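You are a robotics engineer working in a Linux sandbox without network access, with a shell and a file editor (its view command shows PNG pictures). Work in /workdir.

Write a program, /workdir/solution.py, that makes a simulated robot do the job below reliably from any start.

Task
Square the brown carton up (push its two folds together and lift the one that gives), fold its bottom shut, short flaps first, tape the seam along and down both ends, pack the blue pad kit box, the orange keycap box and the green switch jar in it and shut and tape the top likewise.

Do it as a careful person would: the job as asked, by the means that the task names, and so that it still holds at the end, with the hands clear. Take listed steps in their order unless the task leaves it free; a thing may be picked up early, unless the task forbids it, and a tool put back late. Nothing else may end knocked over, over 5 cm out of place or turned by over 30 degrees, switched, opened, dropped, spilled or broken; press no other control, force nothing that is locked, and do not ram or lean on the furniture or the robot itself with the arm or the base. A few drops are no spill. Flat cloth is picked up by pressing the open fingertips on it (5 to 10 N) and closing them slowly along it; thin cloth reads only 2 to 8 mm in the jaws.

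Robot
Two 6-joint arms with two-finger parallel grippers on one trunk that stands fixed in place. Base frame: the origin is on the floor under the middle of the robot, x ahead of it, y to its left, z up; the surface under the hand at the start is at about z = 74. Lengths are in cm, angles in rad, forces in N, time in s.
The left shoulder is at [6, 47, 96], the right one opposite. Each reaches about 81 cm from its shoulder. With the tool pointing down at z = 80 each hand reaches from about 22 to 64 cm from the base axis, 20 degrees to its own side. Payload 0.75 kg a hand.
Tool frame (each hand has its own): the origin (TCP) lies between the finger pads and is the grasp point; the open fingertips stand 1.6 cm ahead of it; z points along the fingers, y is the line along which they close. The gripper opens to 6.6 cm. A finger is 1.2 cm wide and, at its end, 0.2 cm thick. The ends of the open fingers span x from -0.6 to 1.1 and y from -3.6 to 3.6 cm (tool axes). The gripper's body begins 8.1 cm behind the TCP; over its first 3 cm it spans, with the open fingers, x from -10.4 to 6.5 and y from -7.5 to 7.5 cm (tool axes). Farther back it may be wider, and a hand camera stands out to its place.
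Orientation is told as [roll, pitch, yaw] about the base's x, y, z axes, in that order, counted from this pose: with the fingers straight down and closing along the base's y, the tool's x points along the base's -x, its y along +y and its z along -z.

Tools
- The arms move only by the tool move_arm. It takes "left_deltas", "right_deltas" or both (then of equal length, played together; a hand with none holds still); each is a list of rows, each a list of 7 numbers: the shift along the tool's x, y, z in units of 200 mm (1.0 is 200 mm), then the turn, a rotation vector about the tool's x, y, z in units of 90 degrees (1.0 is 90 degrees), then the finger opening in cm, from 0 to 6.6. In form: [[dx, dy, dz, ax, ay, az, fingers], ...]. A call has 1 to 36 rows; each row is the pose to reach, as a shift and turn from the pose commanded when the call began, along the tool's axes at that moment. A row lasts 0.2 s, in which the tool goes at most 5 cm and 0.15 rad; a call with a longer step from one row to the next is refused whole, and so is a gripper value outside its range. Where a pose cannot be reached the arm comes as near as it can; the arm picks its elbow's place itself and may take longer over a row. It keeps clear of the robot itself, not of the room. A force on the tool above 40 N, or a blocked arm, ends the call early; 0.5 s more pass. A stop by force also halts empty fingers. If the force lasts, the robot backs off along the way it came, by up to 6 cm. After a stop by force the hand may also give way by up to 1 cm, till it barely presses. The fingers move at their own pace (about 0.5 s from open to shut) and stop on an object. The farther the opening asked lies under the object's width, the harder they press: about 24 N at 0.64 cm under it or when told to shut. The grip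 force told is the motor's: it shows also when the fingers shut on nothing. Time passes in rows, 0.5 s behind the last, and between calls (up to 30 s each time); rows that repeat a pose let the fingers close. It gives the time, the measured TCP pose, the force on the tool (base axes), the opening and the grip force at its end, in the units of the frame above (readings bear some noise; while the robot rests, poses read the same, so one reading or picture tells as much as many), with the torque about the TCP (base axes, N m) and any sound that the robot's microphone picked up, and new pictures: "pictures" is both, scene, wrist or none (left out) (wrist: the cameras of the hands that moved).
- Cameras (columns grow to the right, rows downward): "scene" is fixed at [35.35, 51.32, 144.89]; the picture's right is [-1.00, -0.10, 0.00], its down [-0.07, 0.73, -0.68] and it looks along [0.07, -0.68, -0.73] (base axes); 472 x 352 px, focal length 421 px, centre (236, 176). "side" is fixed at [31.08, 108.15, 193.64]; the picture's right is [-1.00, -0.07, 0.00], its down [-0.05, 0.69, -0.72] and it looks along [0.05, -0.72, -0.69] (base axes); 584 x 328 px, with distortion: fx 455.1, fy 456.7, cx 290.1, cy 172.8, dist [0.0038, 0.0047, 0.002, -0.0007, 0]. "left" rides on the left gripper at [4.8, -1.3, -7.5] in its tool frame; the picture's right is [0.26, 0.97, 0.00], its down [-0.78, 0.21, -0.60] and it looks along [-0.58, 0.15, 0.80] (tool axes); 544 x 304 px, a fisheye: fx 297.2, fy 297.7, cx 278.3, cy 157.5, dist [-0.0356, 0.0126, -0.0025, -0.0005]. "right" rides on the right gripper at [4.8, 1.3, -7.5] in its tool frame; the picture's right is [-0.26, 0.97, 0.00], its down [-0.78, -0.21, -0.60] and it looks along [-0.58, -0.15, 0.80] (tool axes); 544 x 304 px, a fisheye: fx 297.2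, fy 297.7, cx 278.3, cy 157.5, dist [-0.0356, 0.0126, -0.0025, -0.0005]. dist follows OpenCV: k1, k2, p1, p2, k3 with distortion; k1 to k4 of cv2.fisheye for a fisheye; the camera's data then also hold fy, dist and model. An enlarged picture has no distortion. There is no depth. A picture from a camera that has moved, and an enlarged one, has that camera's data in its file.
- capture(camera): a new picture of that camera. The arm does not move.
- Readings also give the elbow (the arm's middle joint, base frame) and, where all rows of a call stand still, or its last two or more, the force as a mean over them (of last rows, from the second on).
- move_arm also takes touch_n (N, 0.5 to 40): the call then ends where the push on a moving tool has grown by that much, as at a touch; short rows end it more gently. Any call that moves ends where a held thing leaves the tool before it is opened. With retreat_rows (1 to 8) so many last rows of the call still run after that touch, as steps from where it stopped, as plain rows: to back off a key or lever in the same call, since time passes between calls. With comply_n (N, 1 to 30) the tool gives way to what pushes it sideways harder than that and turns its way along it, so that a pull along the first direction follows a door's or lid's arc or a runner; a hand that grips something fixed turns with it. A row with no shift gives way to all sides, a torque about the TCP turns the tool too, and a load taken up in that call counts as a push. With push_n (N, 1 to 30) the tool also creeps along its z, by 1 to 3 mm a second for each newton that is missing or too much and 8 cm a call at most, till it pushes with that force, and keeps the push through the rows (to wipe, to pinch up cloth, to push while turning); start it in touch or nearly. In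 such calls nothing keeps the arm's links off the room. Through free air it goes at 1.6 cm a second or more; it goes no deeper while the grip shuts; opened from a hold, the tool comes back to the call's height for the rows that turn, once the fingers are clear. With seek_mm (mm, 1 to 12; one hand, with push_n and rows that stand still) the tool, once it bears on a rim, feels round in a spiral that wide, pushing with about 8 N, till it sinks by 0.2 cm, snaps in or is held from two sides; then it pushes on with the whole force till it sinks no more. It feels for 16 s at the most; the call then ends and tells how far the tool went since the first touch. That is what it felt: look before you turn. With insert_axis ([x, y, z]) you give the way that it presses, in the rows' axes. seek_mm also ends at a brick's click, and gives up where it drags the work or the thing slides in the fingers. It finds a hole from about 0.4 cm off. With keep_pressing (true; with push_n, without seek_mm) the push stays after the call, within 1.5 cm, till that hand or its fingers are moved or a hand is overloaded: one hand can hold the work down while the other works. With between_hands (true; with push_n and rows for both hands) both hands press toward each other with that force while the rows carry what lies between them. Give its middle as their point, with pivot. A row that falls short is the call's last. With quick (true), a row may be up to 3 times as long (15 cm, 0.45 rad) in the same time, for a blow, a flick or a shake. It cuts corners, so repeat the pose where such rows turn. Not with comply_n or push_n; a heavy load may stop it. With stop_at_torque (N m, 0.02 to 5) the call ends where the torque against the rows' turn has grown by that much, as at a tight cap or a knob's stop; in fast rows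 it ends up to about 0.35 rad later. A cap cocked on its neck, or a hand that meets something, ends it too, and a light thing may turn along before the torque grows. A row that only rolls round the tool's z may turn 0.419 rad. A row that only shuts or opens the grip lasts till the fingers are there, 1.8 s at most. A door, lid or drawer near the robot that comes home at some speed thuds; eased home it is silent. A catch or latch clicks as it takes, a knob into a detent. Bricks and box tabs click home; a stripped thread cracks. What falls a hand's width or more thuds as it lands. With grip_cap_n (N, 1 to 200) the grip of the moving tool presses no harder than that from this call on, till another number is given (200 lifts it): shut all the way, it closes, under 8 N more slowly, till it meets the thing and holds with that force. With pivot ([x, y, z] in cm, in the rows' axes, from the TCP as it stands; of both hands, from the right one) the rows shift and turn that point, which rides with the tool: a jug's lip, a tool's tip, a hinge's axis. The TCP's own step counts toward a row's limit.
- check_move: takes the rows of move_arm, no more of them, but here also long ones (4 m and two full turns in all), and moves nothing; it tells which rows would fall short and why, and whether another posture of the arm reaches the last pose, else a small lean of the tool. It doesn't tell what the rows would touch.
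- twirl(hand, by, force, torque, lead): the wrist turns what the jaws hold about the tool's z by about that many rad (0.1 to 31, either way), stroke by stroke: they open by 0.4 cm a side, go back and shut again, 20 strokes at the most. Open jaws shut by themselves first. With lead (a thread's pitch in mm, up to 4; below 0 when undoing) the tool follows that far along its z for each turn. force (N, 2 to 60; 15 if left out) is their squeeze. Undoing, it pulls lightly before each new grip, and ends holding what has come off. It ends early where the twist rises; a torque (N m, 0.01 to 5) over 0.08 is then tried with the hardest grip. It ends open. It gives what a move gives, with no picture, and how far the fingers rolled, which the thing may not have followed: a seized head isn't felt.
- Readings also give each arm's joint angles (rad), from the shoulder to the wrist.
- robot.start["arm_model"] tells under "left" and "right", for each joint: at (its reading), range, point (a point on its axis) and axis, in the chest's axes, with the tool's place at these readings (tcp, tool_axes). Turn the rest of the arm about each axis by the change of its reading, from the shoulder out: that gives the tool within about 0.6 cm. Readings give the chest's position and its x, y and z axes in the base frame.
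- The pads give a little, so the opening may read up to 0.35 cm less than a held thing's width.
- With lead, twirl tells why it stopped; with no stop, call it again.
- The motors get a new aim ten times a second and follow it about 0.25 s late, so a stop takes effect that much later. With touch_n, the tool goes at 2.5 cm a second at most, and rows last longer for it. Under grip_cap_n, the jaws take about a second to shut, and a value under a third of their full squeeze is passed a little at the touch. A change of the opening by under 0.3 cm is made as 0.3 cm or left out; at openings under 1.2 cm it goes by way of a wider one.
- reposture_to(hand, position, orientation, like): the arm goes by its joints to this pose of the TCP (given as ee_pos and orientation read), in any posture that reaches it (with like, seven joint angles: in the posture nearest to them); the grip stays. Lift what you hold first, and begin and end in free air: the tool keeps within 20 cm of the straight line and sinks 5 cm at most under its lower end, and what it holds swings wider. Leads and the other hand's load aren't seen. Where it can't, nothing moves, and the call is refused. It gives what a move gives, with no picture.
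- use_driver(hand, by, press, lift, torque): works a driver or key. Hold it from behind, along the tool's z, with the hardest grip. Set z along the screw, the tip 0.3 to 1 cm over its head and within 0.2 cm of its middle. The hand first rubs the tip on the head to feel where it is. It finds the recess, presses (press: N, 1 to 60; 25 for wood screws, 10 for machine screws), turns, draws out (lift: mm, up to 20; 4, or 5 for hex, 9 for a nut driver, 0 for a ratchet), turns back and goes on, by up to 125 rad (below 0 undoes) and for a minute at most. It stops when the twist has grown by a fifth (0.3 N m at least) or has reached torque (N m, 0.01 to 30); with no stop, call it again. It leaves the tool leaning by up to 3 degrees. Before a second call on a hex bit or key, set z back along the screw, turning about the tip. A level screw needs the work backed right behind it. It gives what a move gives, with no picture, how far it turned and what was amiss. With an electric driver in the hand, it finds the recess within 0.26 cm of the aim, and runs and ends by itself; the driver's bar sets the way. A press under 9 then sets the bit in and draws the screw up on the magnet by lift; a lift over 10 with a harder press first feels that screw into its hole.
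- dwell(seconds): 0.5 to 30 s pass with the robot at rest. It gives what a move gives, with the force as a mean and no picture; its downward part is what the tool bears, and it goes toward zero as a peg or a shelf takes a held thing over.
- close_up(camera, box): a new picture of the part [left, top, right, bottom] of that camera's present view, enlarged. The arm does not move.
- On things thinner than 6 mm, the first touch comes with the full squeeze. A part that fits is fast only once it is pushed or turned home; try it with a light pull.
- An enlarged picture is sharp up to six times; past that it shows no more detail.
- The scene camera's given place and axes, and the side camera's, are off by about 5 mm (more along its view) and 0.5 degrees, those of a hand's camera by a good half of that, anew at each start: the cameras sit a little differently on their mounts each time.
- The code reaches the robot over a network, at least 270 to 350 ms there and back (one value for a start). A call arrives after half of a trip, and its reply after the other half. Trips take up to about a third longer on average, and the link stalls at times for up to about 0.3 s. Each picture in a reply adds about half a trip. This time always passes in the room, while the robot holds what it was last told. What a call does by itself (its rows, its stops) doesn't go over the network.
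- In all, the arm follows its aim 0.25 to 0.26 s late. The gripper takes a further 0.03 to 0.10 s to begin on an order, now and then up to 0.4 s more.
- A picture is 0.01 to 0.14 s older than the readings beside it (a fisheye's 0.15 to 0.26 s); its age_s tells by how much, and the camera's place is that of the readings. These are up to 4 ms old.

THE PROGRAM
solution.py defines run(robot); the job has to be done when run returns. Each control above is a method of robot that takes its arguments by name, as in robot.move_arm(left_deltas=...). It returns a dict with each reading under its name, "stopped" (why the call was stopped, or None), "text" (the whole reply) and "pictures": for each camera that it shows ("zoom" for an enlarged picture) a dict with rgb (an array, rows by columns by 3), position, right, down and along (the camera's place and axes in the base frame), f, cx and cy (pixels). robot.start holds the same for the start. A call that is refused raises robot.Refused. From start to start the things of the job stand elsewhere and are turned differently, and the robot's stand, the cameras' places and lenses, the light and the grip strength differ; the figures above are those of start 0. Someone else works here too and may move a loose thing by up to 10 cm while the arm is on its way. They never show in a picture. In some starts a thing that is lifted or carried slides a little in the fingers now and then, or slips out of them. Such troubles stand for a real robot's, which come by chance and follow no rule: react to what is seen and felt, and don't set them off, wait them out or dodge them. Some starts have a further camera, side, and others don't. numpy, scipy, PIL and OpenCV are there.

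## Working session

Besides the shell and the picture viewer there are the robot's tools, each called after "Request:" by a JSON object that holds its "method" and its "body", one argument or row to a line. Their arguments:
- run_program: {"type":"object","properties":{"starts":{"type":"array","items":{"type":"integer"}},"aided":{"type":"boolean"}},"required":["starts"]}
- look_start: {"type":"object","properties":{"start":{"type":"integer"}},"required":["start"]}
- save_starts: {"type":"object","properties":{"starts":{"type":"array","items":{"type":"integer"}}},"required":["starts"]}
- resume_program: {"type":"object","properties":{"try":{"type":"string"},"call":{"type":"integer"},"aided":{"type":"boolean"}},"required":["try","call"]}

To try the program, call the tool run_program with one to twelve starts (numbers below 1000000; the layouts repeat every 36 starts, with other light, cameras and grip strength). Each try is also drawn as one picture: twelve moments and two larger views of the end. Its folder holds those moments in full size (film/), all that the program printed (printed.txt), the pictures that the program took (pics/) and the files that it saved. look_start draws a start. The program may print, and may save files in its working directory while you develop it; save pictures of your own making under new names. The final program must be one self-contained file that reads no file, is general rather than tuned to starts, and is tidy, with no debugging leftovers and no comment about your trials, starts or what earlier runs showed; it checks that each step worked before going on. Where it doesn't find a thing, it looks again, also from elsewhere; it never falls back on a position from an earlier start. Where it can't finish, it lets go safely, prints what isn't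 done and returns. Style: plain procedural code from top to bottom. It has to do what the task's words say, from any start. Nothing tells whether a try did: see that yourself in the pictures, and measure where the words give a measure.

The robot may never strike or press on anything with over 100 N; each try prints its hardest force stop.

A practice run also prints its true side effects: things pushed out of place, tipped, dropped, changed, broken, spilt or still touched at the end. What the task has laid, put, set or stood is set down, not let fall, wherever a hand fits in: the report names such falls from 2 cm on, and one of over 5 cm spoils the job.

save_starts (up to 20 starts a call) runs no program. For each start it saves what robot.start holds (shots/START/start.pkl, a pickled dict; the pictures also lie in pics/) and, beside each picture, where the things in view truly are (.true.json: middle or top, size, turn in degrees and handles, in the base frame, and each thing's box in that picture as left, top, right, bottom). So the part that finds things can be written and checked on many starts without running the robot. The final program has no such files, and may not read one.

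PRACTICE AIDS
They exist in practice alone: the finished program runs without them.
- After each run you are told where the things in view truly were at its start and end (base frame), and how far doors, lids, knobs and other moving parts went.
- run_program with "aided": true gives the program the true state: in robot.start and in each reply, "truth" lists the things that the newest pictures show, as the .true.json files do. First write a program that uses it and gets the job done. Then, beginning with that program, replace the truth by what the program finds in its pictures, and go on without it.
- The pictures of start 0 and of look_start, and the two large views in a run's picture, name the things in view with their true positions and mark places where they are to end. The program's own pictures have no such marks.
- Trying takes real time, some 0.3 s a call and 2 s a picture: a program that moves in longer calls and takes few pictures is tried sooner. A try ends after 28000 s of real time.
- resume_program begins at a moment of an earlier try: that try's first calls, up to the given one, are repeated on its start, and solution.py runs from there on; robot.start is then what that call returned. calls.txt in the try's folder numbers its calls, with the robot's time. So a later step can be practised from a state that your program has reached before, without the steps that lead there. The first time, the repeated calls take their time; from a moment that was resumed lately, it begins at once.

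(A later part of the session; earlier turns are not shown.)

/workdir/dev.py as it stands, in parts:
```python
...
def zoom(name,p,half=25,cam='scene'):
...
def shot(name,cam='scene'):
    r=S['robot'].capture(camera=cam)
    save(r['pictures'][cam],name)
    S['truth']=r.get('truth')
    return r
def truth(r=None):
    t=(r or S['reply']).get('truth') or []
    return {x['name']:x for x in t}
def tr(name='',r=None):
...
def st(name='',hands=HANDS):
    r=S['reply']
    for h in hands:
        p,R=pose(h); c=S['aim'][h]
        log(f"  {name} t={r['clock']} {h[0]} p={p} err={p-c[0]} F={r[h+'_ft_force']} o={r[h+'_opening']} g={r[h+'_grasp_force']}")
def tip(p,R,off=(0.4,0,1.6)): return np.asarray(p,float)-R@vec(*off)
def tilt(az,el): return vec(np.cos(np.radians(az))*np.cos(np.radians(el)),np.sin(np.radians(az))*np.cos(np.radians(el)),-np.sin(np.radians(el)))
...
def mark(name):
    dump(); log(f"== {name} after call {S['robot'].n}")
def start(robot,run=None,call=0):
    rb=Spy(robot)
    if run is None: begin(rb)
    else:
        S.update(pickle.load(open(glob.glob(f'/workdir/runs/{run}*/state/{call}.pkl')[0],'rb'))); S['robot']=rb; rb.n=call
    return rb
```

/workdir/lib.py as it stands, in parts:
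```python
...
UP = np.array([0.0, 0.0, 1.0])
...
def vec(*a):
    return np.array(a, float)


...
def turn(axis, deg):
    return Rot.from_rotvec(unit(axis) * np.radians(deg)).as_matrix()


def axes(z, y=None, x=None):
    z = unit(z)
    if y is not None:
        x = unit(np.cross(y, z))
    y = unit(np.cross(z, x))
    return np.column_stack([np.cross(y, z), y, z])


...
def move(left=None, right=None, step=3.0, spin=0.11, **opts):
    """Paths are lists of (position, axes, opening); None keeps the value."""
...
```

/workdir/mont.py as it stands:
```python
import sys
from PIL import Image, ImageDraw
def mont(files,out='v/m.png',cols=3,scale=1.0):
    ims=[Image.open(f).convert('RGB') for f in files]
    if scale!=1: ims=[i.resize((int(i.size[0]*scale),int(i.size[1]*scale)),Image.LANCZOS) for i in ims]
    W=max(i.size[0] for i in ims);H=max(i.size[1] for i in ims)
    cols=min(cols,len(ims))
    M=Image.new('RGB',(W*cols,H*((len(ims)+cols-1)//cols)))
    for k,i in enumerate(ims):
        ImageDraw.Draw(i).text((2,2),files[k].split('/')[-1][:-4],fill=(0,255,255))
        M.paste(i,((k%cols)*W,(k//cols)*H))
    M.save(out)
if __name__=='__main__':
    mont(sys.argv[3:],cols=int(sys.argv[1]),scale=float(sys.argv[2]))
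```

View /workdir/v/m.png

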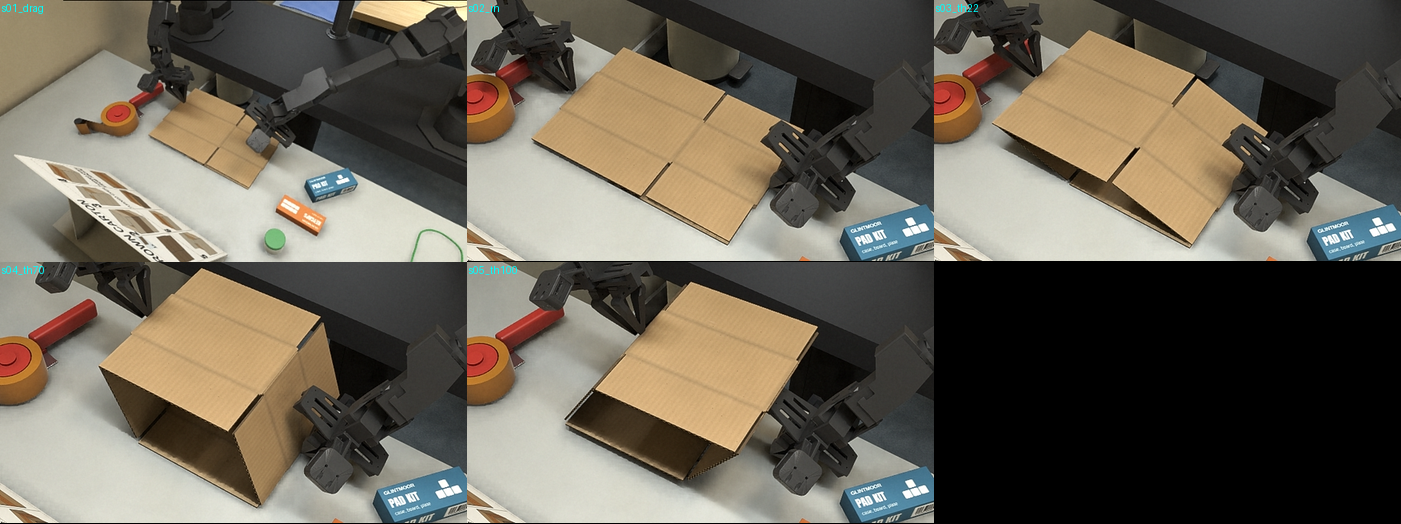

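```bash
cd /workdir && ls && cat lib.py && cat dev.py && cat solution.py
```

```text
__pycache__
dev.py
last.sh
lib.py
mont.py
pics
rect.py
runs
shots
solution.py
start0
v
import numpy as np
from scipy.spatial.transform import Rotation as Rot

TABLE = 74.0
OPEN = 6.6
TIP = 1.6
HANDS = ('left', 'right')
UP = np.array([0.0, 0.0, 1.0])
DOWN_AXES = np.diag([-1.0, 1.0, -1.0])
LAG = np.array([0.0045, 0.007, 0.008, 0.0, 0.002, 0.0])
S = {}


def vec(*a):
    return np.array(a, float)


def unit(v):
    v = np.asarray(v, float)
    return v / np.linalg.norm(v)


def turn(axis, deg):
    return Rot.from_rotvec(unit(axis) * np.radians(deg)).as_matrix()


def axes(z, y=None, x=None):
    z = unit(z)
    if y is not None:
        x = unit(np.cross(y, z))
    y = unit(np.cross(z, x))
    return np.column_stack([np.cross(y, z), y, z])


def pose(hand):
    r = S['reply']
    return vec(*r[hand + '_ee_pos']), Rot.from_euler('xyz', r[hand + '_orientation']).as_matrix() @ DOWN_AXES


def begin(robot):
    S['robot'] = robot
    S['reply'] = robot.start
    for key in ('cmd', 'aim', 'grip', 'sense', 'bias'):
        S[key] = {}
    for h in HANDS:
        p = vec(*robot.start[h + '_ee_pos'])
        S['reply'] = robot.reposture_to(hand=h, position=list(map(float, p)), orientation=[0.0, 0.0, 0.0], like=robot.start[h + '_joint angles'])
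        S['cmd'][h] = S['aim'][h] = (p, DOWN_AXES)
        S['grip'][h] = min(OPEN, max(0, robot.start[h + '_opening']))
        S['sense'][h] = np.zeros(6)
        S['bias'][h] = vec(0, 0.003, -0.003, 0, 0, 0)


def blend(a, b, t):
    rv = Rot.from_matrix(a[1].T @ b[1]).as_rotvec()
    return a[0] + t * (b[0] - a[0]), a[1] @ Rot.from_rotvec(t * rv).as_matrix()


def gap(a, b):
    return np.linalg.norm(a[0] - b[0]), Rot.from_matrix(a[1].T @ b[1]).magnitude()


def move(left=None, right=None, step=3.0, spin=0.11, **opts):
    """Paths are lists of (position, axes, opening); None keeps the value."""
    paths = {h: (p if isinstance(p, list) else [p]) for h, p in (('left', left), ('right', right)) if p is not None}
    rows = {h: [] for h in paths}
    last = {h: (*S['aim'][h], S['grip'][h]) for h in paths}
    for i in range(max(len(p) for p in paths.values())):
        goal = {}
        for h, p in paths.items():
            w = tuple(p[min(i, len(p) - 1)]) + (None, None)
            goal[h] = tuple(last[h][k] if w[k] is None else w[k] for k in range(3))
        n = 1
        for h in paths:
            d, a = gap(last[h], goal[h])
            n = max(n, int(np.ceil(d / step - 1e-6)), int(np.ceil(a / spin - 1e-6)))
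        for h in paths:
            rows[h] += [(*blend(last[h], goal[h], k / n), goal[h][2]) for k in range(1, n + 1)]
        last = goal
    total = len(next(iter(rows.values())))
    for i in range(0, total, 36):
        args = {}
        for h in paths:
            p0, r0 = S['cmd'][h]
            args[h + '_deltas'] = []
            for p, r, g in rows[h][i:i + 36]:
                p, r = lead(h, p, r)
                S['grip'][h] = g
                args[h + '_deltas'].append([*map(float, r0.T @ (p - p0) / 20), *map(float, Rot.from_matrix(r0.T @ r).as_rotvec() / (np.pi / 2)), float(g)])
        reply = S['reply'] = S['robot'].move_arm(**args, **opts)
        if reply['stopped']:
            for h in paths:
                S['cmd'][h] = S['aim'][h] = pose(h)
                S['sense'][h] = np.zeros(6)
            print('STOP', reply['clock'], reply['stopped'][:100])
            return reply['stopped']
    return None


def lead(hand, p, r):
    """The command that brings the soft arm to this pose: each joint is led by its friction's lag."""
    q = joints(hand, p, r)[0]
    S['sense'][hand] = np.clip(S['sense'][hand] + (q - joints(hand, *S['aim'][hand])[0]) / 0.003, -1, 1)
    S['aim'][hand] = (p, r)
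    a, b = forward(hand, q), forward(hand, q + LAG * S['sense'][hand] + S['bias'][hand])
    S['cmd'][hand] = (p + b[0] - a[0], b[1] @ a[1].T @ r)
    return S['cmd'][hand]


def settle(hands=HANDS, tol=0.15, tries=3):
    """In free air: trims each arm's sag until it rests where it is aimed."""
    for _ in range(tries):
        off = [h for h in hands if gap(pose(h), S['aim'][h])[0] > tol]
        if not off:
            return
        for h in off:
            miss = np.clip(joints(h, *S['aim'][h])[0] - joints(h, *pose(h))[0], -0.015, 0.015)
            miss[[3, 5]] = 0
            back = miss * S['sense'][h] < 0
            S['bias'][h] = np.clip(S['bias'][h] + np.where(back, 0.5, 0.9) * miss, -0.04, 0.04)
            S['sense'][h] = np.where(back & (abs(miss) > 0.002), np.sign(miss), S['sense'][h])
        move(**{h: (None, None) for h in off})


def forward(hand, q):
    side = 1 if hand == 'left' else -1
    base = Rot.from_euler('Z', -side * q[0])
    fore = base * Rot.from_euler('Y', q[1] + q[2] - np.pi / 2)
    m = (fore * Rot.from_euler('XYX', [-side * q[3], q[4], -side * q[5]])).as_matrix()
    upper = (base * Rot.from_euler('Y', q[1] + 0.196)).apply(vec(0, 0, 30.58))
    return vec(6, 47 * side, 96) + upper + fore.apply(vec(30, 0, 0)) + 20 * m[:, 0], np.column_stack([-m[:, 2], m[:, 1], m[:, 0]])


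def joints(hand, p, r):
    """Joint angles (waist, shoulder, elbow, forearm roll, wrist, tool roll) and wrist distance."""
    side = 1 if hand == 'left' else -1
    w = p - 20.0 * r[:, 2] - vec(6, 47 * side, 96)
    az = np.arctan2(w[1], w[0])
    d = np.linalg.norm(w)
    a, b = 30.58, 30.0
    dc = min(d, a + b - 1e-3)
    lean = np.pi / 2 - np.arcsin(w[2] / d) - np.arccos((a * a + dc * dc - b * b) / (2 * a * dc))
    bend = np.pi - np.arccos((a * a + b * b - dc * dc) / (2 * a * b))
    fore = Rot.from_euler('ZY', [az, lean + bend - np.pi / 2]).as_matrix()
    m = fore.T @ np.column_stack([r[:, 2], r[:, 1], -r[:, 0]])
    q = Rot.from_matrix(m).as_euler('XYX')
    return vec(-side * az, lean - 0.196, bend + 0.196, -side * q[0], q[1], -side * q[2]), d
import numpy as np, pickle, os
from PIL import Image
from lib import *
np.set_printoptions(precision=2, suppress=True, linewidth=200)
N=[0]
LOG=[None]
def log(*a):
    if LOG[0] is None: LOG[0]=open('log.txt','w')
    print(*a,file=LOG[0],flush=True)
def proj(c,p):
    d=np.asarray(p,float)-c['position']
    z=d@c['along']
    return np.array([c['cx']+c['f']*(d@c['right'])/z,c['cy']+c['f']*(d@c['down'])/z]),z
CAM={}
def save(pic,name):
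    N[0]+=1
    Image.fromarray(pic['rgb']).save(f's{N[0]:02d}_{name}.png')
def zoom(name,p,half=25,cam='scene'):
    rb=S['robot']
    if cam not in CAM:
        CAM[cam]=(rb.start.get('pictures') or {}).get(cam) or rb.capture(camera=cam)['pictures'][cam]
    c=CAM[cam]; u,z=proj(c,p); H,W=c['rgb'].shape[:2]
    h=min(half*c['f']/z,H/2); w=h*W/H
    u[0]=np.clip(u[0],w,W-w); u[1]=np.clip(u[1],h,H-h)
    r=rb.close_up(camera=cam,box=[int(u[0]-w),int(u[1]-h),int(u[0]+w),int(u[1]+h)])
    save(r['pictures']['zoom'],name)
    S['truth']=r.get('truth')
    return r
def shot(name,cam='scene'):
    r=S['robot'].capture(camera=cam)
    save(r['pictures'][cam],name)
    S['truth']=r.get('truth')
    return r
def truth(r=None):
    t=(r or S['reply']).get('truth') or []
    return {x['name']:x for x in t}
def tr(name='',r=None):
    T=truth(r); s=str(name)+': '
    if 'brown carton' in T:
        t=T['brown carton']; s+=f"C{t['centre']} y{t['yaw']} t{t['tilt']} "
    for n,t in sorted(T.items()):
        if 'now' in t:
            w=n.split()[2:]
            s+=f"{w[0][:2]}{w[1][0].upper()}={t['now']:.0f} "
    if 'red tape gun' in T:
        t=T['red tape gun']; s+=f"gun{t['centre']} y{t['yaw']} t{t['tilt']} h{t.get('handles')}"
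    log(s)
def st(name='',hands=HANDS):
    r=S['reply']
    for h in hands:
        p,R=pose(h); c=S['aim'][h]
        log(f"  {name} t={r['clock']} {h[0]} p={p} err={p-c[0]} F={r[h+'_ft_force']} o={r[h+'_opening']} g={r[h+'_grasp_force']}")
def tip(p,R,off=(0.4,0,1.6)): return np.asarray(p,float)-R@vec(*off)
def tilt(az,el): return vec(np.cos(np.radians(az))*np.cos(np.radians(el)),np.sin(np.radians(az))*np.cos(np.radians(el)),-np.sin(np.radians(el)))
import copy, glob
class Spy:
    def __init__(s,rb): s.rb=rb; s.start=rb.start; s.Refused=rb.Refused; s.n=0
    def __getattr__(s,name):
        f=getattr(s.rb,name)
        def g(**k):
            dump(); s.n+=1
            return f(**k)
        return g
def dump():
    os.makedirs('state',exist_ok=True)
    pickle.dump({k:v for k,v in S.items() if k not in('robot',)and k!='truth'}|{'reply':{a:b for a,b in S['reply'].items() if a!='pictures'}},open(f"state/{S['robot'].n}.pkl",'wb'))
def mark(name):
    dump(); log(f"== {name} after call {S['robot'].n}")
def start(robot,run=None,call=0):
    rb=Spy(robot)
    if run is None: begin(rb)
    else:
        S.update(pickle.load(open(glob.glob(f'/workdir/runs/{run}*/state/{call}.pkl')[0],'rb'))); S['robot']=rb; rb.n=call
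    return rb
import sys; sys.path.insert(0,'/workdir')
from dev import *
def run(robot):
    robot=start(robot)
    Z=lambda n: tr(n,zoom(n,(38,-8,80),20,'side'))
    RL=axes(tilt(-90,65),x=(-1,0,0)); RR=axes(tilt(90,72),x=(-1,0,0))
    move(left=(tip((47.3,2,80),RL),RL,0),right=(tip((47.3,-25,80),RR),RR,0)); st('a'); settle(); st('b')
    move(left=(tip((47.3,2,74.7),RL),RL),right=(tip((47.3,-25,74.9),RR),RR),step=1); st('press')
    move(left=(tip((37,0,74.7),RL),RL),right=(tip((37,-27,74.9),RR),RR),step=1); st('drag')
    move(left=(tip((38,0,80),RL),RL),right=(tip((38,-27,80),RR),RR)); st('up')
    r=shot('drag','side'); tr('drag',r)
    T=truth(r)['brown carton']; c=vec(*T['centre']); u=turn(UP,T['yaw'])@vec(1,0,0); az=T['yaw']
    c[2]=74
    A=c-11*u; B=c+11*u
    n=np.cross(UP,u)
    RL=axes(tilt(az,58),x=-n); RR=axes(tilt(az+180,60),x=-n)
    sg=np.sign(RR[2,1]); g=1.3
    hi=(0.4,sg*(g/2+0.2),1.6)
    move(left=(tip(A-1.2*u+3*UP,RL),RL,0),right=(tip(B+16.2*u+3*UP,RR,hi),RR,g)); st('a'); settle(); st('b')
    move(left=(tip(A-1.2*u-0.3*UP,RL),RL,0),right=(tip(B+16.2*u+0.55*UP,RR,hi),RR),step=1); st('table')
    mark('ready')
    move(left=(tip(A+0.3*u-0.3*UP,RL),RL),right=(tip(B+14.2*u+0.55*UP,RR,hi),RR),step=0.5); st('in'); Z('in')
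    for ov in (0.8,1.2,1.6,2,2.5):
        move(left=(tip(A+ov*u-0.3*UP,RL),RL),right=(tip(B+(14.8-ov)*u+2.5*UP,RR,hi),RR),step=0.5); st(ov); tr()
    for th,ov in ((14,2.),(22,1.6),(35,1.),(50,.4),(70,.2),(90,.2),(100,.2)):
        F=B+(15*np.cos(np.radians(th))-ov)*u+(0.35+15*np.sin(np.radians(th)))*UP
        move(left=(tip(A+min(ov,1.5)*u-0.3*UP,RL),RL),right=(tip(F,RR,hi),RR),step=0.7)
        if th in (22,70,100): Z(f'th{th}'); st(f'th{th}')
        else: tr(th)
    mark('up')
```

View /workdir/start0/pics/000_scene.png

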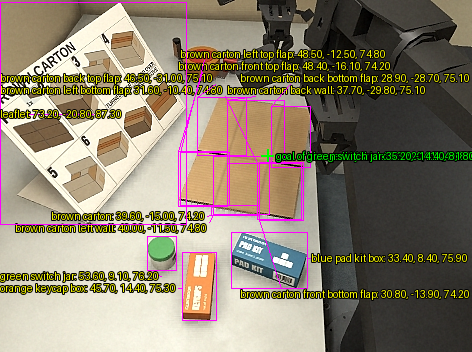

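View /workdir/start0/pics/000_side.png

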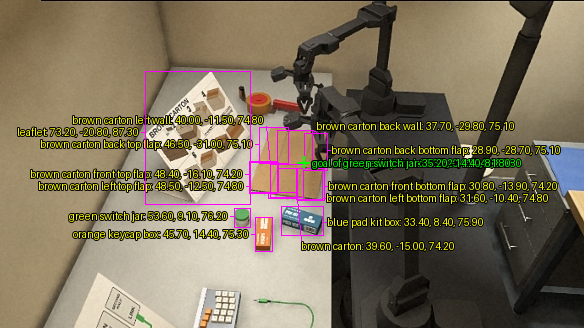

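```bash
cd /workdir && ls shots/0 shots/0/pics runs; python3 -c "
import json,glob
f=glob.glob('shots/0/pics/*scene*.true.json')[0]
d=json.load(open(f))
for x in (d if isinstance(d,list) else d.get('things',d)): print(x)
"; cat runs/015*/log.txt; ls runs/015*
```

```text
runs:
003_start1
004_start8
005_start32
006_start32
007_start32
008_start32
009_start17
010_start17
011_start17
012_start17
013_start6
014_start42
014_start6
014_start79
015_start6

shots/0:
pics
start.pkl

shots/0/pics:
000_left.json
000_left.png
000_left.true.json
000_right.json
000_right.png
000_right.true.json
000_scene.json
000_scene.png
000_scene.true.json
000_side.json
000_side.png
000_side.true.json
{'name': 'brown carton', 'centre': [39.6, -15.0, 74.2], 'size': [22.0, 10.1, 0.4], 'yaw': -97.0, 'tilt': 0, 'foot_top_z': [74.0, 74.3], 'box': [211, 205, 259, 215]}
{'name': 'blue pad kit box', 'centre': [33.4, 8.4, 75.9], 'size': [13.0, 5.4, 3.8], 'yaw': 163.0, 'tilt': 0, 'foot_top_z': [74.0, 77.8], 'box': [231, 232, 307, 288]}
{'name': 'brown carton inside', 'top': [35.2, -14.4, 81.8], 'size': [20.8, 13.8], 'yaw': -97.0}
{'name': 'orange keycap box', 'centre': [45.7, 14.4, 75.3], 'size': [12.0, 4.8, 2.6], 'yaw': -87.0, 'tilt': 0, 'foot_top_z': [74.0, 76.6], 'box': [182, 252, 216, 320]}
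{'name': 'green switch jar', 'centre': [53.6, 9.1, 76.2], 'size': [5.0, 5.0, 4.5], 'yaw': -69.0, 'tilt': 0, 'foot_top_z': [74.0, 78.5], 'box': [147, 236, 176, 270]}
{'name': 'brown carton back wall', 'centre': [37.7, -29.8, 75.1], 'moves': 'turns', 'axis': [-0.99, 0.12, 0.0], 'pivot': [36.3, -40.8, 74.9], 'now': 178.0, 'shut_open': [90.0, 0.0], 'box': [227, 100, 284, 163]}
{'name': 'brown carton back bottom flap', 'centre': [28.9, -28.7, 75.1], 'handles': [[25.5, -31.9, 75.1]], 'moves': 'turns', 'axis': [-0.12, -0.99, 0.0], 'pivot': [32.7, -29.2, 75.1], 'now': 0.0, 'shut_open': [90.0, 0.0], 'box': [271, 106, 310, 167]}
{'name': 'brown carton front bottom flap', 'centre': [30.8, -13.9, 74.2], 'handles': [[28.3, -10.0, 74.2]], 'moves': 'turns', 'axis': [0.12, 0.99, 0.0], 'pivot': [34.6, -14.3, 74.2], 'now': 0.0, 'shut_open': [90.0, 0.0], 'box': [259, 162, 303, 220]}
{'name': 'brown carton left wall', 'centre': [40.0, -11.5, 74.8], 'moves': 'turns', 'axis': [-0.99, 0.12, 0.0], 'pivot': [39.1, -18.9, 74.9], 'now': 2.0, 'shut_open': [90.0, 0.0], 'box': [213, 156, 269, 214]}
{'name': 'brown carton left bottom flap', 'centre': [31.6, -10.4, 74.8], 'handles': [[28.3, -12.4, 74.9]], 'moves': 'turns', 'axis': [-0.12, -0.99, 0.03], 'pivot': [35.4, -10.9, 74.8], 'now': 0.0, 'shut_open': [90.0, 0.0], 'box': [257, 163, 301, 219]}
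{'name': 'brown carton back top flap', 'centre': [46.5, -31.0, 75.1], 'handles': [[49.5, -31.3, 75.1]], 'moves': 'turns', 'axis': [0.12, 0.99, 0.0], 'pivot': [42.7, -30.5, 75.1], 'now': 0.0, 'shut_open': [90.0, 0.0], 'box': [197, 97, 246, 155]}
{'name': 'brown carton front top flap', 'centre': [48.4, -16.1, 74.2], 'handles': [[51.4, -16.4, 74.2]], 'moves': 'turns', 'axis': [-0.12, -0.99, 0.0], 'pivot': [44.6, -15.6, 74.2], 'now': 0.0, 'shut_open': [90.0, 0.0], 'box': [178, 151, 227, 206]}
{'name': 'brown carton left top flap', 'centre': [48.5, -12.5, 74.8], 'handles': [[51.4, -12.9, 74.8]], 'moves': 'turns', 'axis': [0.12, 0.99, -0.03], 'pivot': [44.7, -12.1, 74.8], 'now': 0.0, 'shut_open': [90.0, 0.0], 'box': [180, 152, 229, 205]}
{'name': 'leaflet', 'centre': [73.2, -20.8, 87.3], 'size': [42.0, 19.3, 26.5], 'yaw': -109.0, 'tilt': 0, 'foot_top_z': [74.0, 100.5], 'box': [0, 2, 186, 224]}
  a t=4.9 l p=[47.19  3.27 80.18] err=[-0.51  0.59 -1.27] F=[-10.3, 8.9, 2.2] o=0.0 g=22.5
  a t=4.9 r p=[ 47.3  -25.71  80.53] err=[-0.4  -0.22 -0.99] F=[-6.8, -1.5, 2.1] o=0.0 g=22.8
  b t=8.2 l p=[47.81  2.82 80.9 ] err=[ 0.11  0.14 -0.55] F=[10.5, -9.4, -3.6] o=0.0 g=22.6
  b t=8.2 r p=[ 47.79 -25.54  81.55] err=[ 0.09 -0.05  0.03] F=[3.8, 1.8, -3.8] o=0.0 g=23.2
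  press t=10.3 l p=[47.86  2.71 76.63] err=[0.16 0.03 0.48] F=[-7.9, 7.8, 6.9] o=0.0 g=23.0
  press t=10.3 r p=[ 47.75 -25.65  76.83] err=[ 0.05 -0.16  0.41] F=[0.0, -0.1, 4.9] o=0.0 g=22.6
  drag t=13.5 l p=[38.55  0.82 76.55] err=[1.15 0.14 0.4 ] F=[7.7, -4.8, 0.5] o=0.0 g=22.3
  drag t=13.5 r p=[ 37.79 -27.78  76.84] err=[ 0.39 -0.29  0.42] F=[7.4, 0.8, -2.2] o=0.0 g=22.9
  up t=14.8 l p=[38.52  0.43 81.24] err=[ 0.12 -0.25 -0.21] F=[0.1, -0.9, -5.3] o=0.0 g=22.5
  up t=14.8 r p=[ 38.42 -27.53  81.61] err=[ 0.02 -0.04  0.09] F=[-0.7, 0.6, -6.1] o=0.0 g=23.1
drag: C[38.3, -5.9, 74.2] y-88.0 t0 baB=0 baT=0 baW=178 frB=0 frT=0 leB=0 leT=0 leW=2 riB=-0 riW=2 gun[49.3, -42.0, 76.9] y-10.0 t0 h[[39.8, -42.1, 76.9]]
  a t=16.8 l p=[38.57  7.18 78.25] err=[ 0.33  0.03 -0.11] F=[6.9, -7.2, -5.7] o=0.0 g=22.3
  a t=16.8 r p=[ 39.7  -34.67  78.32] err=[-0.   -0.07  0.36] F=[-2.3, -0.2, 3.4] o=1.29 g=0.1
  b t=19.9 l p=[38.15  7.34 78.27] err=[-0.09  0.19 -0.09] F=[6.4, -6.6, -4.6] o=0.0 g=22.8
  b t=19.9 r p=[ 39.8  -34.55  77.99] err=[0.1  0.05 0.03] F=[-3.6, 0.0, 0.8] o=1.29 g=0.1
  table t=21.6 l p=[38.44  7.17 75.67] err=[0.2  0.02 0.61] F=[-6.9, 8.2, 7.4] o=0.0 g=22.6
  table t=21.6 r p=[ 40.14 -34.65  75.87] err=[ 0.44 -0.05  0.36] F=[-8.5, -1.3, 10.9] o=1.25 g=0.1
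== ready after call 15
  in t=23.3 l p=[38.69  5.75 75.68] err=[0.39 0.1  0.62] F=[-5.3, 7.5, 3.9] o=0.0 g=22.4
  in t=23.3 r p=[ 40.19 -34.61  75.87] err=[ 0.56 -2.    0.36] F=[-12.3, -20.6, 22.3] o=1.37 g=1.2
in: C[38.3, -6.3, 74.2] y-87.0 t0 baB=0 baT=0 baW=178 frB=0 frT=0 leB=0 leT=0 leW=2 riB=-0 riW=2 gun[49.3, -42.0, 76.9] y-10.0 t0 h[[39.8, -42.1, 76.9]]
  0.8 t=25.4 l p=[38.76  5.67 75.68] err=[0.45 0.51 0.62] F=[-7.8, 14.4, 10.0] o=0.0 g=22.6
  0.8 t=25.4 r p=[ 40.49 -33.68  77.33] err=[ 0.86 -1.27 -0.13] F=[5.4, -6.5, -6.3] o=1.22 g=0.0
: C[38.5, -6.3, 74.6] y-87.0 t2 baB=0 baT=0 baW=178 frB=0 frT=0 leB=0 leT=0 leW=2 riB=-0 riW=2 gun[49.3, -42.0, 76.9] y-10.0 t0 h[[39.8, -42.1, 76.9]]
  1.2 t=26.4 l p=[38.89  5.57 75.68] err=[0.56 0.81 0.62] F=[-11.4, 20.4, 13.2] o=0.0 g=22.8
  1.2 t=26.4 r p=[ 40.43 -33.73  77.29] err=[ 0.82 -1.72 -0.17] F=[-0.2, -11.2, -2.8] o=1.14 g=0.0
: C[38.5, -6.4, 74.6] y-87.0 t2 baB=0 baT=0 baW=178 frB=0 frT=0 leB=0 leT=0 leW=2 riB=-0 riW=2 gun[49.3, -42.0, 76.9] y-10.0 t0 h[[39.8, -42.1, 76.9]]
  1.6 t=27.5 l p=[39.12  5.45 75.67] err=[0.78 1.09 0.61] F=[-12.1, 22.6, 16.6] o=0.0 g=22.8
  1.6 t=27.5 r p=[ 40.73 -33.8   77.38] err=[ 1.13 -2.19 -0.08] F=[-2.5, -13.9, -1.4] o=1.1 g=0.1
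: C[38.8, -6.5, 74.2] y-87.0 t0 baB=0 baT=0 baW=172 frB=0 frT=0 leB=0 leT=0 leW=8 riB=-0 riW=8 gun[49.3, -42.0, 76.9] y-10.0 t0 h[[39.8, -42.1, 76.9]]
  2 t=28.5 l p=[39.26  5.36 75.68] err=[0.9  1.4  0.62] F=[-13.8, 26.1, 16.7] o=0.0 g=22.4
  2 t=28.5 r p=[ 41.01 -33.84  77.42] err=[ 1.43 -2.63 -0.04] F=[-3.3, -17.2, -0.7] o=1.06 g=0.0
: C[39.0, -6.6, 74.2] y-87.0 t0 baB=0 baT=0 baW=172 frB=0 frT=0 leB=0 leT=0 leW=8 riB=-0 riW=8 gun[49.3, -42.0, 76.9] y-10.0 t0 h[[39.8, -42.1, 76.9]]
  2.5 t=29.6 l p=[39.46  5.28 75.67] err=[1.09 1.82 0.61] F=[-14.6, 29.2, 19.4] o=0.0 g=22.5
  2.5 t=29.6 r p=[ 41.29 -33.9   77.41] err=[ 1.72 -3.19 -0.05] F=[-4.1, -20.3, 2.6] o=1.03 g=0.0
: C[39.2, -6.7, 74.2] y-87.0 t0 baB=0 baT=0 baW=172 frB=0 frT=0 leB=0 leT=0 leW=8 riB=-0 riW=8 gun[49.3, -42.0, 76.9] y-10.0 t0 h[[39.8, -42.1, 76.9]]
14: C[39.2, -6.6, 74.2] y-87.0 t0 baB=0 baT=0 baW=167 frB=0 frT=0 leB=0 leT=0 leW=13 riB=-0 riW=13 gun[49.3, -42.0, 76.9] y-10.0 t0 h[[39.8, -42.1, 76.9]]
th22: C[39.2, -6.6, 74.2] y-87.0 t0 baT=0 baW=158 frB=0 frT=0 leB=0 leT=0 leW=22 riB=-0 riT=-0 riW=22 gun[49.3, -42.0, 76.9] y-10.0 t0 h[[39.8, -42.1, 76.9]]
  th22 t=32.5 l p=[39.48  5.44 75.69] err=[1.14 0.98 0.63] F=[3.6, 2.9, 4.4] o=0.0 g=22.4
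  th22 t=32.5 r p=[ 41.01 -32.95  80.88] err=[ 1.44 -2.24 -0.05] F=[-0.1, -14.1, -2.5] o=1.14 g=0.0
35: C[39.1, -6.6, 74.2] y-88.0 t0 baB=0 baT=0 baW=144 frB=0 frT=0 leB=0 leT=0 leW=36 riB=-0 riT=-0 riW=36 
50: C[38.8, -6.4, 74.2] y-88.0 t0 baB=0 baT=0 baW=129 frB=0 frT=0 leB=0 leT=0 leW=51 riB=-0 riT=-0 riW=51 
th70: C[38.6, -6.3, 74.3] y-89.0 t1 baB=0 baT=0 baW=109 frB=0 frT=0 leB=0 leT=0 leW=71 riB=-0 riT=-0 riW=71 
  th70 t=39.3 l p=[39.16  5.87 75.7 ] err=[0.87 0.12 0.64] F=[8.2, -6.1, -1.9] o=0.0 g=22.9
  th70 t=39.3 r p=[ 39.81 -23.76  89.51] err=[ 0.5  -0.42  0.1 ] F=[-0.6, -3.4, -2.5] o=1.25 g=0.0
90: C[39.0, -10.3, 74.5] y-88.0 t1 baB=0 baT=0 baW=76 frB=0 frT=0 leB=0 leT=0 leW=104 riB=-0 riT=-0 riW=104 
th100: C[39.5, -13.7, 75.9] y-86.0 t2 baB=0 baT=0 baW=56 frB=0 frT=0 leB=0 leT=0 leW=124 riB=-0 riT=-0 riW=124 
  th100 t=43.9 l p=[39.15  6.12 75.69] err=[0.86 0.37 0.63] F=[3.0, 1.0, -0.2] o=0.0 g=22.8
  th100 t=43.9 r p=[ 40.66 -18.18  89.6 ] err=[ 1.62 -2.57 -0.48] F=[-7.1, -18.4, 1.4] o=1.1 g=0.0
== up after call 32
calls.txt
film
film.png
log.txt
pics
printed.txt
s01_drag.png
s02_in.png
s03_th22.png
s04_th70.png
s05_th100.png
solution.py
state
```

```bash
cd /workdir && cat runs/015*/calls.txt | cut -c1-150 | tail -24; python3 - <<'E'
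import json,glob
for s in range(36):
    T={}
    for f in glob.glob(f'shots/{s}/pics/*.true.json'):
        d=json.load(open(f))
        for x in (d if isinstance(d,list) else d.get('things',d)): T[x['name']]=x
    o=f"{s:2d} "
    for n in ('brown carton','blue pad kit box','orange keycap box','green switch jar','red tape gun','leaflet'):
        t=T.get(n)
        o+=f"{n[:3]}({t['centre'][0]:.0f},{t['centre'][1]:.0f},{t['yaw']:.0f}) " if t else n[:3]+'? '
    print(o)
E
python3 mont.py 2 1 runs/015*/s04_th70.png runs/015*/s05_th100.png
```

```text
9 14.8 s move_arm
10 15.1 s capture
11 16.8 s move_arm
12 17.8 s move_arm
13 18.9 s move_arm
14 19.9 s move_arm
15 21.6 s move_arm
16 23.3 s move_arm
17 23.6 s close_up
18 25.4 s move_arm
19 26.4 s move_arm
20 27.5 s move_arm
21 28.5 s move_arm
22 29.6 s move_arm
23 31.0 s move_arm
24 32.5 s move_arm
25 32.8 s close_up
26 34.9 s move_arm
27 36.9 s move_arm
28 39.3 s move_arm
29 39.6 s close_up
30 42.3 s move_arm
31 43.9 s move_arm
32 44.2 s close_up
 0 bro(40,-15,-97) blu(33,8,163) ora(46,14,-87) gre(54,9,-69) red? lea(73,-21,-109) 
 1 bro(47,-10,-107) blu(39,10,55) ora(49,18,-93) gre(59,10,-95) red? lea? 
 2 bro(37,-19,-90) blu(27,1,-17) ora(39,10,-95) gre(50,4,-90) red? lea? 
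 3 bro(36,-21,-78) blu(26,10,-55) ora(40,4,55) gre(50,5,-115) red(40,-56,-18) lea(68,-21,-96) 
 4 bro? blu(36,5,-84) ora(46,8,-100) gre(58,4,-88) red? lea? 
 5 bro(36,-18,-83) blu(28,12,65) ora(39,4,95) gre(47,8,-68) red(48,-56,-25) lea(66,-18,-102) 
 6 bro(47,-4,-90) blu(37,24,142) ora(50,21,-90) gre(60,19,-90) red? lea? 
 7 bro(37,-19,-90) blu(26,2,-118) ora(42,8,95) gre(50,4,-90) red(39,-57,-10) lea? 
 8 bro(38,-7,-85) blu(26,20,-115) ora(40,13,-15) gre(52,12,-82) red? lea(63,-13,-90) 
 9 bro(43,-14,-82) blu(32,12,48) ora(45,23,100) gre(55,14,-85) red? lea? 
10 bro? blu(33,10,-163) ora(46,22,-169) gre(52,12,-123) red? lea? 
11 bro(41,-9,-103) blu(26,15,-97) ora(36,20,-96) gre(50,15,-107) red? lea? 
12 bro(43,-12,-73) blu(31,10,-75) ora(42,14,-89) gre(55,6,-58) red? lea? 
13 bro(46,-20,-83) blu(36,17,95) ora(44,11,-86) gre(52,7,-95) red? lea? 
14 bro(46,-7,-89) blu(36,27,-45) ora(48,14,97) gre(58,15,-88) red(50,-40,0) lea? 
15 bro(40,-7,-99) blu(30,13,-7) ora(45,16,-55) gre(56,14,-89) red? lea(70,-14,-108) 
16 bro(42,-15,-100) blu(34,6,0) ora(42,18,165) gre(54,9,-102) red? lea(69,-19,-82) 
17 bro(42,-9,-90) blu(34,13,105) ora(46,13,72) gre(55,14,-90) red(44,-47,-10) lea? 
18 bro(50,-16,-106) blu(39,8,-46) ora(51,7,-90) gre(64,9,-77) red? lea? 
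19 bro(48,-4,-87) blu(48,16,89) ora(57,16,97) gre(66,15,-113) red? lea? 
20 bro(42,-5,-76) blu(27,22,168) ora(39,18,-86) gre(51,14,-76) red? lea? 
21 bro(32,-5,-89) blu(26,13,170) ora(41,23,-61) gre(50,14,-90) red? lea? 
22 bro(38,-6,-104) blu(33,16,-94) ora(45,18,76) gre(55,12,-73) red? lea? 
23 bro(39,-12,-96) blu(27,15,24) ora(40,8,106) gre(54,9,-113) red? lea? 
24 bro(40,2,-109) blu(25,14,-89) ora(38,28,43) gre(53,16,-97) red? lea? 
25 bro(44,-16,-74) blu(38,16,-83) ora(47,15,-78) gre(57,9,-105) red(56,-53,12) lea(78,-15,-83) 
26 bro(34,-1,-70) blu(28,18,156) ora(39,24,-93) gre(47,19,-95) red? lea? 
27 bro(42,-18,-88) blu(36,13,-99) ora(45,4,-103) gre(55,9,-90) red? lea? 
28 bro(46,-6,-106) blu(33,18,38) ora(46,24,-93) gre(55,18,-100) red? lea(70,-14,-91) 
29 bro(43,3,-86) blu(26,18,-99) ora(39,26,-46) gre(52,19,-100) red? lea? 
30 bro(47,-14,-90) blu(35,10,87) ora(50,11,-90) gre(60,9,-90) red? lea? 
31 bro(40,-22,-86) blu(26,6,62) ora(40,5,64) gre(50,2,-97) red? lea? 
32 bro(37,-4,-90) blu(28,14,125) ora(41,20,77) gre(50,19,-90) red? lea? 
33 bro(33,-22,-76) blu(30,1,-56) ora(42,11,-94) gre(51,4,-76) red? lea? 
34 bro(41,-17,-64) blu(35,15,9) ora(48,9,83) gre(57,9,-94) red(44,-51,-24) lea(73,-22,-89) 
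35 bro(45,-17,-119) blu(33,13,6) ora(45,4,-90) gre(56,4,-84) red? lea(72,-20,-90) 
```

View /workdir/v/m.png

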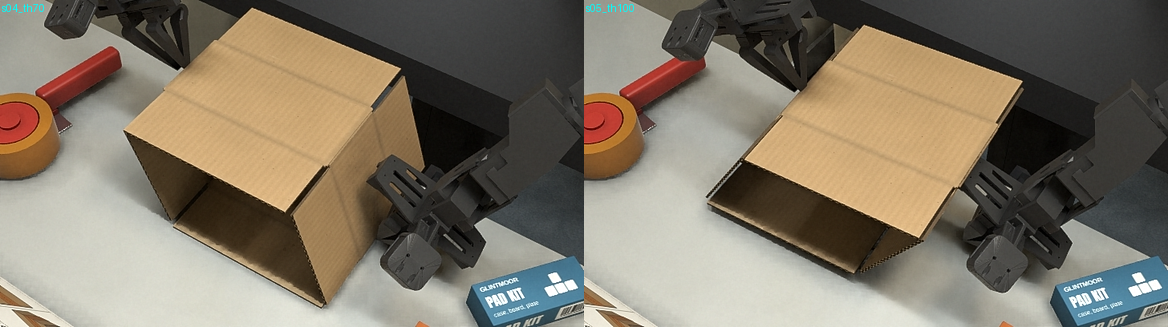

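```bash
cd /workdir
cat > solution.py <<'E'
import sys; sys.path.insert(0,'/workdir')
from dev import *
def run(robot):
    robot=start(robot,'015',28)
    Z=lambda n: tr(n,zoom(n,(38,-4,80),22,'side'))
    c=vec(38.3,-5.9,74); az=-88; u=turn(UP,az)@vec(1,0,0)
    A=c-11*u; B=c+11*u
    n=np.cross(UP,u)
    RL=axes(tilt(az,47),x=-n); RR=axes(tilt(az+180,60),x=-n)
    sg=np.sign(RR[2,1]); g=1.3
    hi=(0.4,sg*(g/2+0.2),1.6)
    def F(th,ov=0,dn=0): return (tip(B+(15*np.cos(np.radians(th))-ov)*u+(0.35+15*np.sin(np.radians(th))-dn)*UP,RR,hi),RR)
    move(left=(tip(A+0.2*u-0.2*UP,RL),RL)); Z('lean')
    move(right=F(84,0.2),step=0.7); Z('84'); st('84')
    mark('84')
    move(right=F(88,0.2,0.5),step=0.7); st('88')
    move(left=[(tip(A-6*u+3*UP,RL),RL),(tip(A-20*u+16*UP,RL),RL)]); Z('left gone')
    mark('left gone')
    for top in (130,150,165):
        move(right=[F(t,0,0.3) for t in range(90,top+1,5)],step=1); Z(top); st(top,['right'])
        move(right=[F(t,0,0.0) for t in range(top,89,-5)],step=1); tr('back',shot('b','side')); st('back',['right'])
        p,R=F(90)
        move(right=(p+3*u+3*UP,R)); Z('free')
        robot.dwell(seconds=5); tr('later',robot.capture(camera='side'))
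        T=truth(robot.capture(camera='side')); t=T['brown carton']; th=T['brown carton left wall']['now']
        c=vec(*t['centre']); c[2]=74; u=turn(UP,t['yaw'])@vec(1,0,0); A=c-11*u; B=c+11*u
        move(right=[F(th,-2,-2),F(th,0,0)]+[F(t,0.2,0.3) for t in np.linspace(th,90,4)],step=1); Z('again')
E
```

```text
(no output)
```

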